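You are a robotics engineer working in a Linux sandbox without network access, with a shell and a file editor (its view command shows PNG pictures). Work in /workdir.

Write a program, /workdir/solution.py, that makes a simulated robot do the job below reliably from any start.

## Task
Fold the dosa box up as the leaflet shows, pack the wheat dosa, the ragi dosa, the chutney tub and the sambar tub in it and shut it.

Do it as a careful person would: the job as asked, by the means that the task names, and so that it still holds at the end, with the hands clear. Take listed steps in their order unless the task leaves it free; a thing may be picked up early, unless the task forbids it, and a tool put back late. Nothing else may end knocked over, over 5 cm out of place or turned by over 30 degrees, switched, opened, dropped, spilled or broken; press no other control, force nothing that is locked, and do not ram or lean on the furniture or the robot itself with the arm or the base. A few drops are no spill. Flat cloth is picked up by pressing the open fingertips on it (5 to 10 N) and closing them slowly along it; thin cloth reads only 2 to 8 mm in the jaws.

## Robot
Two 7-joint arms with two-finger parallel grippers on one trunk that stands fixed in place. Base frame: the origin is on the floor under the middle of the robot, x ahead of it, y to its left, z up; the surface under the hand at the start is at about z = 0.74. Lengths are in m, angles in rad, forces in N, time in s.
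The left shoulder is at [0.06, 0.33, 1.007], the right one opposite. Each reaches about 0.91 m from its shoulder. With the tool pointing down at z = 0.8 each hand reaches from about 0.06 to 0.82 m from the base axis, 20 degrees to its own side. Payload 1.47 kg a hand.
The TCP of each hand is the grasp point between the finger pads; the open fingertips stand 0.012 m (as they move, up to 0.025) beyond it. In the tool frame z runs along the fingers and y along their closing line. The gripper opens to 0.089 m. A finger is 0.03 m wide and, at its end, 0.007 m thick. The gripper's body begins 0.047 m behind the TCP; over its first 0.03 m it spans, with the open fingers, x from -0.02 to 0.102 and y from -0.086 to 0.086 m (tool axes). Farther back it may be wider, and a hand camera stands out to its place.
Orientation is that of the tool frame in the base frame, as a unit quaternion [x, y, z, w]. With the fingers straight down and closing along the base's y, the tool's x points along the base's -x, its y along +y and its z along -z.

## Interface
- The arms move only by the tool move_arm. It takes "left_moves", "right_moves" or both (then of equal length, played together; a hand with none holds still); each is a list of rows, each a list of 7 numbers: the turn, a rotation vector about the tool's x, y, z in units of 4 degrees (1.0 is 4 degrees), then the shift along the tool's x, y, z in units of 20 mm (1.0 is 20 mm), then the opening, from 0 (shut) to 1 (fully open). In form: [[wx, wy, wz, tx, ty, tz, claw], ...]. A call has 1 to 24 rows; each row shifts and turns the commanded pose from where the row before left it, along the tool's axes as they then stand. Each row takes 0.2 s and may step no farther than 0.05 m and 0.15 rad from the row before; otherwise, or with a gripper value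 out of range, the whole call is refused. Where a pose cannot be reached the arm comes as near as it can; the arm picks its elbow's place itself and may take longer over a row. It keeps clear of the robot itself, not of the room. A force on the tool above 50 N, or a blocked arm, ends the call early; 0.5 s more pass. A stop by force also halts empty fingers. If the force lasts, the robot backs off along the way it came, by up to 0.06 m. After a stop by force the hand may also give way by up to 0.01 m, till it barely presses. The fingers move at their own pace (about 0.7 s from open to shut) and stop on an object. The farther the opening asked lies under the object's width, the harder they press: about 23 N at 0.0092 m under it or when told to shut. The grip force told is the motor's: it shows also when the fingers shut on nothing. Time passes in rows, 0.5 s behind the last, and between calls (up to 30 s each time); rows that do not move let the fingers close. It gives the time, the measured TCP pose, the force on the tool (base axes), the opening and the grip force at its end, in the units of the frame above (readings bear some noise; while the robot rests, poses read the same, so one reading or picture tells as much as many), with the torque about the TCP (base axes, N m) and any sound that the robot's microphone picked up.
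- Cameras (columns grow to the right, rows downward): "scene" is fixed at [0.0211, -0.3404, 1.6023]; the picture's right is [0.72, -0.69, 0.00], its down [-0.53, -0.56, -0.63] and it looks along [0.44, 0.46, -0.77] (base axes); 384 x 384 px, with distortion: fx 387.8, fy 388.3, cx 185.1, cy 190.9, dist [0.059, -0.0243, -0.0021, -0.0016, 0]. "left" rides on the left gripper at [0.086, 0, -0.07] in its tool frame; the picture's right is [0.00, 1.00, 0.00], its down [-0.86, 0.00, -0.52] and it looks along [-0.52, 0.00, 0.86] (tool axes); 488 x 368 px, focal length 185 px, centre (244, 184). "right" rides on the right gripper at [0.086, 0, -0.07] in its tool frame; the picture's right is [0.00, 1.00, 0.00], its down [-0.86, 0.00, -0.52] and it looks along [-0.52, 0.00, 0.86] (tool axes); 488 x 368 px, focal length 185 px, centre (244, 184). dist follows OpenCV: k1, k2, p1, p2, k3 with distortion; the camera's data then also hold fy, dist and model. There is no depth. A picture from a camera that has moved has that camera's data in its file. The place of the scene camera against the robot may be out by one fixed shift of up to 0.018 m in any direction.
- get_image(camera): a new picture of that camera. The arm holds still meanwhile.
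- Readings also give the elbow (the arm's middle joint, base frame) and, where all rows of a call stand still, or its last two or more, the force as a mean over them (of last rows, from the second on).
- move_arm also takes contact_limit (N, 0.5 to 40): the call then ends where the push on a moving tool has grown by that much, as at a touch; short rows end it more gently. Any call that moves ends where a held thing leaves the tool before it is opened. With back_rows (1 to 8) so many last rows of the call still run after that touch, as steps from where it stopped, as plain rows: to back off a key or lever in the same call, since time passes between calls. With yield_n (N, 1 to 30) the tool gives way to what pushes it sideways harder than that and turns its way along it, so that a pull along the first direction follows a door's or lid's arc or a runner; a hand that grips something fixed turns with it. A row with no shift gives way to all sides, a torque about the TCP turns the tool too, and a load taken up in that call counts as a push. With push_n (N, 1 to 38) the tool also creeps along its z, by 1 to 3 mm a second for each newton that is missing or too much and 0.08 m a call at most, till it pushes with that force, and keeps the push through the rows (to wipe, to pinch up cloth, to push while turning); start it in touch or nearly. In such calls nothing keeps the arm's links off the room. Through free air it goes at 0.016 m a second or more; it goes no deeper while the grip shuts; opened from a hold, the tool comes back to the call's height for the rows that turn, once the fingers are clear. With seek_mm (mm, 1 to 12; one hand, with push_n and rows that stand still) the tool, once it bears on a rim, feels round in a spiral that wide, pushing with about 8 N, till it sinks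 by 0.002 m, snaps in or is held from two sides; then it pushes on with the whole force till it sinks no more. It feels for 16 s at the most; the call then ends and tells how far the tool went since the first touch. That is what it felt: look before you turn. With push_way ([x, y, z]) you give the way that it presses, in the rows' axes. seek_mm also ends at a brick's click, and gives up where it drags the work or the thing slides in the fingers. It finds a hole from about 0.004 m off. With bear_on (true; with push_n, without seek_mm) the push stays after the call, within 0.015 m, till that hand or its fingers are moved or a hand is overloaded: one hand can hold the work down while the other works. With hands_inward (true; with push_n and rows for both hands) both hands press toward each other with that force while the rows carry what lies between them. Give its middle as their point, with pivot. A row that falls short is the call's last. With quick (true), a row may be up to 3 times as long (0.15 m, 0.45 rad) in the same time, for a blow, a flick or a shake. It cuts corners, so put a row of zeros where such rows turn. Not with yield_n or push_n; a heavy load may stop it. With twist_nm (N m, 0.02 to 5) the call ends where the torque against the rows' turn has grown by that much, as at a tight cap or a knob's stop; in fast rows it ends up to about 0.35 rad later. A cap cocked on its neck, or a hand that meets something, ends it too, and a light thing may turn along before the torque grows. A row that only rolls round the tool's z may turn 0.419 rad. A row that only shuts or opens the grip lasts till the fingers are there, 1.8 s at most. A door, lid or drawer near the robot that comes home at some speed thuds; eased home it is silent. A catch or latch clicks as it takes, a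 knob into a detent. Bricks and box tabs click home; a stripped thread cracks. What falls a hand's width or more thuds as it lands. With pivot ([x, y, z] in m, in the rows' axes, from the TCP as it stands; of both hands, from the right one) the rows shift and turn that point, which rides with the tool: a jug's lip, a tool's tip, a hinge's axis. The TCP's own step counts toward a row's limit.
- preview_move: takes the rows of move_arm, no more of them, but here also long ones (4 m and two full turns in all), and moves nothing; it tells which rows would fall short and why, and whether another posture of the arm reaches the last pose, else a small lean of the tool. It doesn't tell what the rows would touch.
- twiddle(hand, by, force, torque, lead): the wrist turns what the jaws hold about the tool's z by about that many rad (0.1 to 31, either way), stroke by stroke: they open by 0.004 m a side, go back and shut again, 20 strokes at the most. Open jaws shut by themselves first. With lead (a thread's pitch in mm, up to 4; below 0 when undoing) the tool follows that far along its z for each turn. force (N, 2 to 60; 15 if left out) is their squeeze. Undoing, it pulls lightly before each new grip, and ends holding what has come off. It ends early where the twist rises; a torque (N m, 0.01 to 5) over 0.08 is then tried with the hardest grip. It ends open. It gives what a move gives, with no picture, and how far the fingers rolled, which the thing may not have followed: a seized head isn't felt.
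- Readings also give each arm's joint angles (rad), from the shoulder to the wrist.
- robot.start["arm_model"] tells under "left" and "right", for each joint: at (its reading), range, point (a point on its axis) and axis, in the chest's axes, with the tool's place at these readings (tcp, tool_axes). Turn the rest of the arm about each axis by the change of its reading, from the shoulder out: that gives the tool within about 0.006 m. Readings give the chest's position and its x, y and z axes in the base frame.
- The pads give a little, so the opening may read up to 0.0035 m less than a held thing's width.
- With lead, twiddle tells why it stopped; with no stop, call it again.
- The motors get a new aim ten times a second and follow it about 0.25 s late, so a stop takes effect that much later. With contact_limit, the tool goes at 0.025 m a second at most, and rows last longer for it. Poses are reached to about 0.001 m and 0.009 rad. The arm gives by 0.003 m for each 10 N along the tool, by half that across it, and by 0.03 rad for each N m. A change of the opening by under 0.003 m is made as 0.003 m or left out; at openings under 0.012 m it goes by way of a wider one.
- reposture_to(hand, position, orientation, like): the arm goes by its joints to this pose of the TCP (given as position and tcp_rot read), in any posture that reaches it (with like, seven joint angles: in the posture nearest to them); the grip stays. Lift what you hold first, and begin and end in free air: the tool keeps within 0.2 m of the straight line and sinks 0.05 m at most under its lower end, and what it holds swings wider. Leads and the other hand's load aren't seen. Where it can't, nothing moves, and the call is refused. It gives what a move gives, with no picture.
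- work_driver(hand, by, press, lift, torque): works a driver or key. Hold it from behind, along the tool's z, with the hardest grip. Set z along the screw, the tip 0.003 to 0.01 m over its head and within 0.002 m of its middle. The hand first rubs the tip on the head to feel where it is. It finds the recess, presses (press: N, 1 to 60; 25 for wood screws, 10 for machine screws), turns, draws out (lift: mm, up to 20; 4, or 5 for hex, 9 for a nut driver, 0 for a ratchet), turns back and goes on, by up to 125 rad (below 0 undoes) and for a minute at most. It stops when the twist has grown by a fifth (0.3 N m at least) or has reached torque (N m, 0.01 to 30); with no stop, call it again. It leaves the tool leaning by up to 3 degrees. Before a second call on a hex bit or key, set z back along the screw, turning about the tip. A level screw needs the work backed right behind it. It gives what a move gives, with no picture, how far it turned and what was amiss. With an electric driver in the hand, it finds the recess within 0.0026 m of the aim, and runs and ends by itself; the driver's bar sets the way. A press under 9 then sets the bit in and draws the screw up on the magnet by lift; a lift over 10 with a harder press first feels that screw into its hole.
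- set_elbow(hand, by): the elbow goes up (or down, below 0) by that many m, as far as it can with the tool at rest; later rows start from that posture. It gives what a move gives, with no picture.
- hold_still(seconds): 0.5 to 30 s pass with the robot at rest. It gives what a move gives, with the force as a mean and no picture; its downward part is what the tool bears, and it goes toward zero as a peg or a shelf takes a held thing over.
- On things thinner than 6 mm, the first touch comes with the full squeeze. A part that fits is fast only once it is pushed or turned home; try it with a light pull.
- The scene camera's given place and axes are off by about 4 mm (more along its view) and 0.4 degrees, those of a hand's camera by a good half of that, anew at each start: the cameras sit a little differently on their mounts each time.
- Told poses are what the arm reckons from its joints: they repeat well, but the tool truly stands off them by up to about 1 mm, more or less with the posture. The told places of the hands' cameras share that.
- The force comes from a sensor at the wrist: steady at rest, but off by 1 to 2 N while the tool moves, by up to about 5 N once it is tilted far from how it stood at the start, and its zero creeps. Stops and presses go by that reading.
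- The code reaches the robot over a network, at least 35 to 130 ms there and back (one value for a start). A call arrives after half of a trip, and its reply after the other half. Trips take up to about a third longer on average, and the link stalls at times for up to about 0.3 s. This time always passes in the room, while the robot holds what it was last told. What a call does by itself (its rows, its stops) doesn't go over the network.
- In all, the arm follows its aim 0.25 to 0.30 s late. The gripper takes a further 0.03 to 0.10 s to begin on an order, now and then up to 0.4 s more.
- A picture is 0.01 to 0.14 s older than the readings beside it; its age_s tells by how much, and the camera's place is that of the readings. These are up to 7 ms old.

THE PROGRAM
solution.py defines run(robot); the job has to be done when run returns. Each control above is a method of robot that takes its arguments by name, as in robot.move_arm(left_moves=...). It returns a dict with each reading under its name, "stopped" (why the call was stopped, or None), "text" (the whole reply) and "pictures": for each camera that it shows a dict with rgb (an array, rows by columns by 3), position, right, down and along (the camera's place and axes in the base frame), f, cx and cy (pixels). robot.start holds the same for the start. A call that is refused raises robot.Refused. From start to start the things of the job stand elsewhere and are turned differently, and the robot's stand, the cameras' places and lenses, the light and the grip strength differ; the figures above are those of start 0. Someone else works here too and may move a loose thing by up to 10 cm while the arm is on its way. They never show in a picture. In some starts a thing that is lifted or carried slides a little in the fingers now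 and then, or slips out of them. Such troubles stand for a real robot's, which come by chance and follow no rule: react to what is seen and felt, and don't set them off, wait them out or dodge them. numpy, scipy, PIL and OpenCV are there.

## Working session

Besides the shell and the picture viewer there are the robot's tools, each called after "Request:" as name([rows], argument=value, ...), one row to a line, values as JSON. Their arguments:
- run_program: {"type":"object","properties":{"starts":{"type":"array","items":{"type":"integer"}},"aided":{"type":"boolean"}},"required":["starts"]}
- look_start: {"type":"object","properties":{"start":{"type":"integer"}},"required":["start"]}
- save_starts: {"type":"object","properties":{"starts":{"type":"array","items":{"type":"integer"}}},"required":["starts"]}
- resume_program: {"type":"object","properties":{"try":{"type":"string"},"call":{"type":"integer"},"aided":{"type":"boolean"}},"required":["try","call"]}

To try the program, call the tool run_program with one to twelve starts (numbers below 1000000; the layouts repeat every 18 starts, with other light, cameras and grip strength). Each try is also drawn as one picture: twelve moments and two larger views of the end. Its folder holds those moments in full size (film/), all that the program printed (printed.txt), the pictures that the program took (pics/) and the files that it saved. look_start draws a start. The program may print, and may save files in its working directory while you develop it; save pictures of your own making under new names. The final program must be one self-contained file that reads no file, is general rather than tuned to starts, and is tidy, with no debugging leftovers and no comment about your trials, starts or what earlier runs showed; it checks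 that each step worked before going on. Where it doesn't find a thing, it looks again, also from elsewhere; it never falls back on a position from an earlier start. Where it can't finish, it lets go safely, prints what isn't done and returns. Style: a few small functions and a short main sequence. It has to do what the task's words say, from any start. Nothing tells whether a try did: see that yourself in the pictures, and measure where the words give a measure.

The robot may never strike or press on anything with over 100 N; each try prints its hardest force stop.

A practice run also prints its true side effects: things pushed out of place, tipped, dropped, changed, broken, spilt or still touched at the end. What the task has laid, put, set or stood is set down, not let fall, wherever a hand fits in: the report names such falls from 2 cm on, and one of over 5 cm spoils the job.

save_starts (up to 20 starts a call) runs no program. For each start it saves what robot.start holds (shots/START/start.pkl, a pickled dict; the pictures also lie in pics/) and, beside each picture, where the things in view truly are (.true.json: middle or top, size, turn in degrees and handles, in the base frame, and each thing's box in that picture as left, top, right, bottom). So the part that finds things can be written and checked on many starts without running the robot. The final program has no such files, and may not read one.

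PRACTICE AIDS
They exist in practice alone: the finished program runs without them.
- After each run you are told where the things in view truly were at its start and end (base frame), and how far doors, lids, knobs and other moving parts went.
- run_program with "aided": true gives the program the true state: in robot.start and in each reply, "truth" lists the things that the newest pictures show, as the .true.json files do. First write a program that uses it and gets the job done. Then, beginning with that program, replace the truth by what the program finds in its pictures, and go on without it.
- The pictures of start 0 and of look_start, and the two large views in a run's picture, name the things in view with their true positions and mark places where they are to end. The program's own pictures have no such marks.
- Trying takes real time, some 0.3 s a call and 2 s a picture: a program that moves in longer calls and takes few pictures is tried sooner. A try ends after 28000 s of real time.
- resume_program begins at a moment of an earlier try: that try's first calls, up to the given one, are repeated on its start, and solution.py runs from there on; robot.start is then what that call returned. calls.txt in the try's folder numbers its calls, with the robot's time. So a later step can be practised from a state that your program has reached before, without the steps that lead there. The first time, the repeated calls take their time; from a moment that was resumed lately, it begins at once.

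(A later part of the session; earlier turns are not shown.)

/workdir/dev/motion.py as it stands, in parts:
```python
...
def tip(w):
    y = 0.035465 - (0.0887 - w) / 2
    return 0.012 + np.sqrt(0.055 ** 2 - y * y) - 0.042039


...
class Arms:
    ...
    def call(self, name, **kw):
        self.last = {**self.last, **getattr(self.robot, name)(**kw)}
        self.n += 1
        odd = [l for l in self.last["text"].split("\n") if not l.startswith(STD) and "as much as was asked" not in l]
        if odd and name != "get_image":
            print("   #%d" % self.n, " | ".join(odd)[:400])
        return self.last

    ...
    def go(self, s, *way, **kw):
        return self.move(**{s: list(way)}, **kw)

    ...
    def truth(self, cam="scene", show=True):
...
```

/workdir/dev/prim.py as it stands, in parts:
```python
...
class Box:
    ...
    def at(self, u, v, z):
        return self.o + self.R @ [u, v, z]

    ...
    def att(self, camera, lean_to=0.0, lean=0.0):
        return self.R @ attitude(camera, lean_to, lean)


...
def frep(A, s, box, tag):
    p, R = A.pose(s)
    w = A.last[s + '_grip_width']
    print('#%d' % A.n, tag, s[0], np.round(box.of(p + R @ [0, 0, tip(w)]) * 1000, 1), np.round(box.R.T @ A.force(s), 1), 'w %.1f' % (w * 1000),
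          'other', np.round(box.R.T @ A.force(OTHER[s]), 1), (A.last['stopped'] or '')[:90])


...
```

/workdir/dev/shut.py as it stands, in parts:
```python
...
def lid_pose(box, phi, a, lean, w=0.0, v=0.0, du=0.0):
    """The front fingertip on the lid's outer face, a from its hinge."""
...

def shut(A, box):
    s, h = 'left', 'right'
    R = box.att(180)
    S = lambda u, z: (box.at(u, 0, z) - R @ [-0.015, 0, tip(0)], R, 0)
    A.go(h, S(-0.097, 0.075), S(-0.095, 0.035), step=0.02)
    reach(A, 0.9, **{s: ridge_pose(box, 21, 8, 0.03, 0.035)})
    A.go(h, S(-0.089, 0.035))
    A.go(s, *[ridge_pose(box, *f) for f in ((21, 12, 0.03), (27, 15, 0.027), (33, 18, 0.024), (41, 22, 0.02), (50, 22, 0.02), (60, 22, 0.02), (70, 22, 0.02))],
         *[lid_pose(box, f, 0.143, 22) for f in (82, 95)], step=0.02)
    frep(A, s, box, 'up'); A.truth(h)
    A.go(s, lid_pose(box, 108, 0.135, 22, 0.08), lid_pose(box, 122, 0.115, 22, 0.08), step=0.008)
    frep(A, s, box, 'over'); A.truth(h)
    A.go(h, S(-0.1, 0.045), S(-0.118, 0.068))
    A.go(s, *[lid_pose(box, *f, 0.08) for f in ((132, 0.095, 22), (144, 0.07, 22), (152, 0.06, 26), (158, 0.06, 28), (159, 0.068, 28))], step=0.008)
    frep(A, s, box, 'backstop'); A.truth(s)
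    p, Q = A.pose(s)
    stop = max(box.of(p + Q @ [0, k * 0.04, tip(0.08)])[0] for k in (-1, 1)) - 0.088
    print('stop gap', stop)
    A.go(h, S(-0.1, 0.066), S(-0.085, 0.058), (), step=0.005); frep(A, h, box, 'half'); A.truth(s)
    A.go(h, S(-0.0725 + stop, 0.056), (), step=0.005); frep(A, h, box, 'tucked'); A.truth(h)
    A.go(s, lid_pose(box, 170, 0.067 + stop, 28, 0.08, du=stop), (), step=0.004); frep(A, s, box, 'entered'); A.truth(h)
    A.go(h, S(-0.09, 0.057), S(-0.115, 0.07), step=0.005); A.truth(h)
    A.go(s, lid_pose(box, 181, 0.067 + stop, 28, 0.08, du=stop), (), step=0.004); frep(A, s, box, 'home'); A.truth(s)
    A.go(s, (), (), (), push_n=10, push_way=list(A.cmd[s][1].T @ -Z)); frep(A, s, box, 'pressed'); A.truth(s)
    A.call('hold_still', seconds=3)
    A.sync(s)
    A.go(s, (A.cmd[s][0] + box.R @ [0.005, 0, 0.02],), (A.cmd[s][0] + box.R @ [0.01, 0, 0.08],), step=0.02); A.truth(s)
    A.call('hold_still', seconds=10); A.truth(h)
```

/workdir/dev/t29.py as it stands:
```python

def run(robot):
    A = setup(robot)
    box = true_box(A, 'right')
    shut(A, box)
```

Request:
resume_program(try="040_start0", call=279, aided=true)

```text
start 0: the program ran to its end; ended at 499 s after 30 calls; force stops 0; side effects: dosa box lid is still touched; picture: runs/044_start0/film.png
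truly, at the start (base frame, m): dosa box middle [0.447, 0.21, 0.741], turned -105.0 degrees; wheat dosa middle [0.412, -0.051, 0.765], turned -161.0 degrees; dosa box inside top [0.448, 0.209, 0.743], turned -105.0 degrees; ragi dosa middle [0.431, -0.118, 0.765], turned -166.0 degrees; chutney tub middle [0.501, -0.195, 0.767], turned -164.0 degrees; sambar tub middle [0.414, -0.221, 0.767], turned -164.0 degrees; dosa box left back ear middle [0.586, 0.302, 0.741], turned to 0.0 degrees (shut 90.0, open 0.0); dosa box back wall middle [0.554, 0.181, 0.741], turned to -0.0 degrees (shut 90.0, open 0.0); dosa box left lid wing middle [0.688, 0.264, 0.741], turned to 0.0 degrees (shut 90.0, open 0.0); dosa box lid middle [0.656, 0.154, 0.741], turned to 0.0 degrees (shut 90.0, open 0.0); dosa box left side middle [0.479, 0.331, 0.741], turned to 0.0 degrees (shut 90.0, open 0.0); parts board middle [0.438, -0.141, 0.745], turned -164.0 degrees; dosa box right back ear middle [0.521, 0.06, 0.741], turned to 0.0 degrees (shut 90.0, open 0.0); dosa box lid flap middle [0.753, 0.127, 0.741], turned to 0.0 degrees (shut 90.0, open 0.0); dosa box right lid wing middle [0.629, 0.041, 0.741], turned to 0.0 degrees (shut 90.0, open 0.0); dosa box right side middle [0.414, 0.088, 0.741], turned to 0.0 degrees (shut 90.0, open 0.0)
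truly, at the end (base frame, m): dosa box middle [0.339, 0.185, 0.741], turned -97.0 degrees; wheat dosa middle [0.353, 0.242, 0.758], turned 173.0 degrees; ragi dosa middle [0.35, 0.192, 0.758], turned 172.0 degrees; chutney tub middle [0.373, 0.129, 0.76], turned -164.0 degrees; sambar tub middle [0.309, 0.136, 0.76], turned -164.0 degrees; dosa box lid middle [0.387, 0.179, 0.85], turned to 58.1 degrees (shut 90.0, open 0.0); dosa box wall top middle [0.256, 0.195, 0.789], turned to 90.9 degrees (shut 90.0, open 0.0); dosa box front wall middle [0.252, 0.195, 0.766], turned to 89.4 degrees (shut 90.0, open 0.0); dosa box back wall middle [0.432, 0.173, 0.765], turned to 72.1 degrees (shut 90.0, open 0.0); dosa box left lid wing middle [0.383, 0.278, 0.84], turned to 88.5 degrees (shut 90.0, open 0.0); dosa box right lid wing middle [0.359, 0.083, 0.84], turned to 86.2 degrees (shut 90.0, open 0.0); dosa box lid flap middle [0.315, 0.188, 0.912], turned to 49.4 degrees (shut 90.0, open 0.0); dosa box right back ear middle [0.413, 0.101, 0.766], turned to 88.4 degrees (shut 90.0, open 0.0); dosa box right side middle [0.326, 0.084, 0.766], turned to 89.8 degrees (shut 90.0, open 0.0); dosa box left side middle [0.351, 0.286, 0.766], turned to 89.3 degrees (shut 90.0, open 0.0); parts board middle [0.438, -0.141, 0.745], turned -164.0 degrees
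truly, parts that move: dosa box left back ear turns from 90 (shut) to 0 (open) degrees: 0 at the start, 0 to 90 on the way, 89.8 at the end; dosa box back wall turns from 90 (shut) to 0 (open) degrees: -0 at the start, -0 to 90.5 on the way, 72.1 at the end; dosa box left lid wing turns from 90 (shut) to 0 (open) degrees: 0 at the start, 0 to 88.7 on the way, 88.5 at the end; dosa box lid turns from 90 (shut) to 0 (open) degrees: 0 at the start, -2.5 to 86.2 on the way, 58.1 at the end; dosa box left side turns from 90 (shut) to 0 (open) degrees: 0 at the start, 0 to 89.3 on the way, 89.3 at the end; dosa box right back ear turns from 90 (shut) to 0 (open) degrees: 0 at the start, 0 to 90 on the way, 88.4 at the end; dosa box lid flap turns from 90 (shut) to 0 (open) degrees: 0 at the start, 0 to 114.2 on the way, 49.4 at the end; dosa box right lid wing turns from 90 (shut) to 0 (open) degrees: 0 at the start, 0 to 87.8 on the way, 86.2 at the end
   truth ([0.347, 0.184, 0.741], -97.0, 0) bw=23 fw=89 iw=88 lbe=82 ls=89 l=-2 rbe=85 rlw=86 rs=90 wt=91
   reach l t=457
#7 up l [ 81.7  -0.5 190.4] [ 0.4 -0.6 -0.1] w 0.0 other [-0.2  0.2 -0.3] 
   truth ([0.347, 0.184, 0.741], -97.0, 0) bw=89 fw=89 iw=88 llw=89 ls=89 l=8 lf=60 rlw=86 rs=90 wt=91
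#9 over l [ 68.9  -0.2 132.4] [ 0.9 -0.6  1.2] w 80.3 other [-0.4  0.1 -0.1] 
   truth ([0.347, 0.184, 0.741], -97.0, 0) bw=90 fw=89 iw=88 lbe=90 llw=89 l=31 lf=60 rbe=90 rlw=86 wt=91
#12 backstop l [59.  -0.3 57.8] [1.1 0.2 1. ] w 80.3 other [-0.   0.2 -0.2] 
   truth ([0.339, 0.185, 0.741], -97.0, 0) bw=90 fw=89 iw=88 lbe=90 llw=89 l=64 lf=60 rbe=90 rlw=88 wt=91
stop gap 0.006233981978636796
#14 half r [-100.2    0.2   57.6] [-2.   0.4 -0.6] w 0.0 other [1.7 0.6 5.1] 
   truth ([0.339, 0.185, 0.741], -97.0, 0) bw=90 fw=89 iw=88 lbe=90 llw=89 l=63 lf=91 rbe=90 rlw=88 wt=91
#16 tucked r [-81.8   0.1  56.3] [-2.6  0.1 -0.3] w 0.0 other [1.5 0.8 6.7] 
   truth ([0.339, 0.185, 0.741], -97.0, 0) bw=84 fw=89 iw=88 lbe=89 llw=89 l=68 lf=111 rbe=89 rlw=88 wt=91
#18 entered l [58.8 -0.5 54. ] [ 0.1  0.2 15.4] w 84.9 other [-5.2  0.6 -0.6] 
   truth ([0.339, 0.185, 0.741], -97.0, 0) bw=85 fw=89 iw=88 lbe=89 llw=89 l=72 lf=114 rbe=89 rlw=88 wt=91
   truth ([0.339, 0.185, 0.741], -97.0, 0) bw=90 fw=89 lbe=90 llw=88 ls=89 l=75 lf=63 rbe=90 rlw=88 wt=91
#22 home l [55.1 -0.3 34.9] [-1.1  1.1  7.6] w 82.5 other [ 0.2  0.1 -0.4] 
   truth ([0.339, 0.185, 0.741], -97.0, 0) bw=90 fw=89 llw=88 ls=89 l=85 lf=45 rbe=90 rlw=88 rs=90 wt=91
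#24 pressed l [55.2 -0.5 33.7] [-1.5  1.   9.5] w 82.8 other [ 0.1  0.1 -0.2] 
   truth ([0.339, 0.185, 0.741], -97.0, 0) bw=90 fw=89 llw=88 ls=89 l=86 lf=40 rbe=90 rlw=88 rs=90 wt=91
   truth ([0.339, 0.185, 0.741], -97.0, 0) bw=72 fw=89 llw=88 ls=89 l=58 lf=49 rbe=88 rlw=86 rs=90 wt=91
   truth ([0.339, 0.185, 0.741], -97.0, 0) bw=72 fw=89 llw=88 ls=89 l=58 lf=49 rbe=88 rlw=86 rs=90 wt=91
```

```bash
cd /workdir
python - <<'EOF'
s=open('/workdir/dev/shut.py').read()
a=s.index("    A.go(s, *[lid_pose(box, *f, 0.08) for f in ((132"); b=s.index("    A.call('hold_still', seconds=3)")
s=s[:a]+'''    A.go(s, *[lid_pose(box, *f, 0.088) for f in ((132, 0.1, 20), (144, 0.085, 18), (154, 0.074, 18))], clamp(box, 19, 0.088, 0.009), step=0.008)
    frep(A, s, box, 'near'); A.truth(s)
    box = Box(box.at(-0.004, 0, 0), box.yaw)
    A.go(s, clamp(box, 17.5, 0.074, 0), (), step=0.0015)
    frep(A, s, box, 'backstop'); A.truth(s)
    A.go(h, S(-0.105, 0.062), S(-0.095, 0.060), S(-0.085, 0.056), (), step=0.005); frep(A, h, box, 'half'); A.truth(s)
    A.go(h, S(-0.0755, 0.054), (), step=0.005); frep(A, h, box, 'tucked'); A.truth(h)
    A.go(s, clamp(box, 8, 0.074, 0), (), step=0.002); frep(A, s, box, 'entered'); A.truth(h)
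    A.go(h, S(-0.09, 0.055), S(-0.11, 0.07), step=0.005); A.truth(h)
    A.go(s, clamp(box, -3, 0.074, 0), (), step=0.002); frep(A, s, box, 'home'); A.truth(s)
    A.go(s, (), (), (), push_n=12, push_way=list(A.cmd[s][1].T @ -Z)); frep(A, s, box, 'pressed'); A.truth(s)
'''+s[b:]
s=s.replace("0.135, 22, 0.08), lid_pose(box, 122, 0.115, 22, 0.08)","0.135, 22, 0.088), lid_pose(box, 122, 0.115, 22, 0.088)")
s=s.replace("def shut(A, box):",'''def clamp(box, psi, w, gap, z=0.043):
    """The rear fingertip behind the back wall, the front one on the lid, which stands open by psi."""
    a = np.radians(psi)
    depth = (0.0495 - z) * np.cos(a) + 0.0015 - (0.0015 + gap) * np.sin(a)
    R = box.att(90, 0, psi + np.degrees(np.arcsin(depth / w)))
    return box.at(0.088 + gap, 0, z) - R @ [0, np.sign(R[:, 1] @ box.R[:, 0]) * w / 2, tip(w)], R, w


def shut(A, box):''')
s=s.replace("(A.cmd[s][0] + box.R @ [0.01, 0, 0.08],), step=0.02)","(A.cmd[s][0] + box.R @ [0.01, 0, 0.13],), step=0.02)")
open('/workdir/dev/shut.py','w').write(s)
EOF
cat dev/motion.py dev/prim.py dev/kin.py dev/trav.py dev/shut.py dev/t29.py > solution.py
```

```text
(no output)
```

Request:
resume_program(try="040_start0", call=279, aided=true)

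```text
start 0: the program ran to its end; ended at 501 s after 33 calls; force stops 0; side effects: none; picture: runs/045_start0/film.png
truly, at the start (base frame, m): dosa box middle [0.447, 0.21, 0.741], turned -105.0 degrees; wheat dosa middle [0.412, -0.051, 0.765], turned -161.0 degrees; dosa box inside top [0.448, 0.209, 0.743], turned -105.0 degrees; ragi dosa middle [0.431, -0.118, 0.765], turned -166.0 degrees; chutney tub middle [0.501, -0.195, 0.767], turned -164.0 degrees; sambar tub middle [0.414, -0.221, 0.767], turned -164.0 degrees; dosa box left back ear middle [0.586, 0.302, 0.741], turned to 0.0 degrees (shut 90.0, open 0.0); dosa box back wall middle [0.554, 0.181, 0.741], turned to -0.0 degrees (shut 90.0, open 0.0); dosa box left lid wing middle [0.688, 0.264, 0.741], turned to 0.0 degrees (shut 90.0, open 0.0); dosa box lid middle [0.656, 0.154, 0.741], turned to 0.0 degrees (shut 90.0, open 0.0); dosa box left side middle [0.479, 0.331, 0.741], turned to 0.0 degrees (shut 90.0, open 0.0); parts board middle [0.438, -0.141, 0.745], turned -164.0 degrees; dosa box right back ear middle [0.521, 0.06, 0.741], turned to 0.0 degrees (shut 90.0, open 0.0); dosa box lid flap middle [0.753, 0.127, 0.741], turned to 0.0 degrees (shut 90.0, open 0.0); dosa box right lid wing middle [0.629, 0.041, 0.741], turned to 0.0 degrees (shut 90.0, open 0.0); dosa box right side middle [0.414, 0.088, 0.741], turned to 0.0 degrees (shut 90.0, open 0.0)
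truly, at the end (base frame, m): dosa box inside top [0.342, 0.184, 0.743], turned -97.0 degrees; dosa box wall top middle [0.257, 0.194, 0.789], turned to 91.0 degrees (shut 90.0, open 0.0); dosa box front wall middle [0.254, 0.194, 0.766], turned to 89.4 degrees (shut 90.0, open 0.0); dosa box inner wall middle [0.261, 0.194, 0.766], turned to 88.2 degrees (shut 90.0, open 0.0); dosa box lid flap middle [0.266, 0.193, 0.763], turned to 84.9 degrees (shut 90.0, open 0.0); dosa box left front ear middle [0.266, 0.266, 0.766], turned to 89.6 degrees (shut 90.0, open 0.0); dosa box lid middle [0.347, 0.183, 0.786], turned to 94.8 degrees (shut 90.0, open 0.0); dosa box back wall middle [0.427, 0.173, 0.766], turned to 87.5 degrees (shut 90.0, open 0.0); dosa box left side middle [0.353, 0.285, 0.766], turned to 89.6 degrees (shut 90.0, open 0.0); dosa box left lid wing middle [0.357, 0.28, 0.767], turned to 88.5 degrees (shut 90.0, open 0.0); dosa box right side middle [0.328, 0.083, 0.766], turned to 89.9 degrees (shut 90.0, open 0.0); parts board middle [0.438, -0.141, 0.745], turned -164.0 degrees
truly, parts that move: dosa box left back ear turns from 90 (shut) to 0 (open) degrees: 0 at the start, 0 to 90 on the way, 89.4 at the end; dosa box back wall turns from 90 (shut) to 0 (open) degrees: -0 at the start, -0 to 90.5 on the way, 87.5 at the end; dosa box left lid wing turns from 90 (shut) to 0 (open) degrees: 0 at the start, 0 to 88.7 on the way, 88.5 at the end; dosa box lid turns from 90 (shut) to 0 (open) degrees: 0 at the start, -2.6 to 94.9 on the way, 94.8 at the end; dosa box left side turns from 90 (shut) to 0 (open) degrees: 0 at the start, 0 to 89.6 on the way, 89.6 at the end; dosa box right back ear turns from 90 (shut) to 0 (open) degrees: 0 at the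 start, 0 to 90 on the way, 89.4 at the end; dosa box lid flap turns from 90 (shut) to 0 (open) degrees: 0 at the start, 0 to 98.3 on the way, 84.9 at the end; dosa box right lid wing turns from 90 (shut) to 0 (open) degrees: 0 at the start, 0 to 87.8 on the way, 87.8 at the end
   truth ([0.347, 0.184, 0.741], -97.0, 0) bw=23 fw=89 iw=88 lbe=82 ls=89 l=-2 rbe=85 rlw=86 rs=90 wt=91
   reach l t=457
#7 up l [ 81.6  -2.2 189.7] [ 0.3 -0.4 -0.2] w 0.0 other [-0.1  0.2 -0.3] 
   truth ([0.347, 0.184, 0.741], -97.0, 0) bw=89 fw=89 iw=88 llw=89 ls=89 l=7 lf=60 rlw=86 rs=90 wt=91
#9 over l [ 72.1  -1.9 129.8] [ 1.3 -1.2  1.1] w 88.3 other [-0.6  0.2 -0.3] 
   truth ([0.347, 0.184, 0.741], -97.0, 0) bw=90 fw=89 iw=88 lbe=90 llw=89 l=32 lf=60 rbe=90 rlw=86 wt=91
#12 near l [57.1 -1.3 59.8] [ 0.7 -0.1  1.2] w 88.7 other [-0.   0.1 -0.4] 
   truth ([0.342, 0.184, 0.741], -97.0, 0) bw=90 fw=89 lbe=90 llw=89 ls=89 l=68 lf=60 rbe=90 rlw=88 rs=90 wt=91
#14 backstop l [54.2 -1.3 57.6] [ 1.2 -1.1  1.2] w 74.1 other [ 0.1  0.2 -0.1] 
   truth ([0.342, 0.184, 0.741], -97.0, 0) bw=90 fw=89 lbe=90 llw=89 ls=89 l=71 lf=60 rbe=90 rlw=88 rs=90 wt=91
#16 half r [-100.4    0.1   55.9] [-2.   0.7 -0.3] w 0.0 other [ 1.1 -0.3  4.1] 
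   truth ([0.342, 0.184, 0.741], -97.0, 0) bw=89 fw=89 lbe=90 llw=89 l=71 lf=85 rbe=90 rlw=88 rs=90 wt=91
#18 tucked r [-90.5  -0.2  54. ] [-2.   0.1 -0.4] w 0.0 other [ 1.2 -0.6  4.5] 
   truth ([0.342, 0.184, 0.741], -97.0, 0) bw=88 fw=89 lbe=89 llw=89 l=72 lf=98 rbe=89 rlw=88 rs=90 wt=91
#20 entered l [53.1 -1.5 54. ] [2.5 0.5 3.3] w 75.3 other [-2.6  0.3 -0.2] 
   truth ([0.342, 0.184, 0.741], -97.0, 0) bw=87 fw=89 lbe=89 llw=89 ls=89 l=82 lf=95 rbe=89 rlw=88 rs=90 wt=91
   truth ([0.342, 0.184, 0.741], -97.0, 0) bw=87 fw=89 lbe=89 llw=89 l=82 lf=92 rbe=89 rlw=88 rs=90 wt=91
#24 home l [50.7 -2.2 45.4] [0.8 0.3 1.7] w 74.1 other [ 0.2  0.  -0.2] 
   truth ([0.341, 0.184, 0.741], -97.0, 0) bw=89 fw=89 iw=88 lbe=90 llw=89 l=93 lf=87 rbe=90 rlw=88 wt=91
#26 pressed l [50.6 -2.1 43.6] [-2.6  1.4 10.2] w 76.3 other [ 0.3  0.3 -0.3] 
   truth ([0.341, 0.184, 0.741], -97.0, 0) bw=88 fw=89 iw=88 lbe=89 llw=89 l=95 lf=85 rbe=89 rlw=88 wt=91
   #29 stopped in row 3 (left hand): the held thing left the tool; the commanded pose is now the measured one
   truth ([0.34, 0.184, 0.741], -97.0, 0) bw=88 fw=89 iw=88 lfe=90 llw=88 ls=90 l=95 lf=85 rs=90 wt=91
   truth ([0.34, 0.184, 0.741], -97.0, 0) bw=88 fw=89 iw=88 lfe=90 llw=88 ls=90 l=95 lf=85 rs=90 wt=91
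```

```bash
cd /workdir; ls dev runs | head -120
```

```text
dev:
geo.py
kin.py
model.py
mont.py
motion.py
prim.py
shut.py
start0.py
t1.py
t10.py
t11.py
t12.py
t13.py
t14.py
t15.py
t16.py
t17.py
t18.py
t19.py
t2.py
t20.py
t21.py
t22.py
t23.py
t24.py
t25.py
t26.py
t27.py
t28.py
t29.py
t3.py
t30.py
t4.py
t5.py
t6.py
t7.py
t8.py
t9.py
trav.py

runs:
002_start0
003_start0
004_start0
005_start0
006_start0
007_start0
008_start0
009_start0
010_start0
011_start0
012_start0
013_start0
014_start0
015_start0
016_start0
017_start0
018_start0
019_start0
020_start0
021_start0
022_start0
023_start0
024_start0
025_start0
026_start0
027_start0
028_start0
029_start0
030_start0
031_start0
032_start0
033_start0
034_start0
035_start0
036_start0
037_start0
038_start0
039_start0
040_start0
041_start0
042_start0
043_start0
044_start0
045_start0
```

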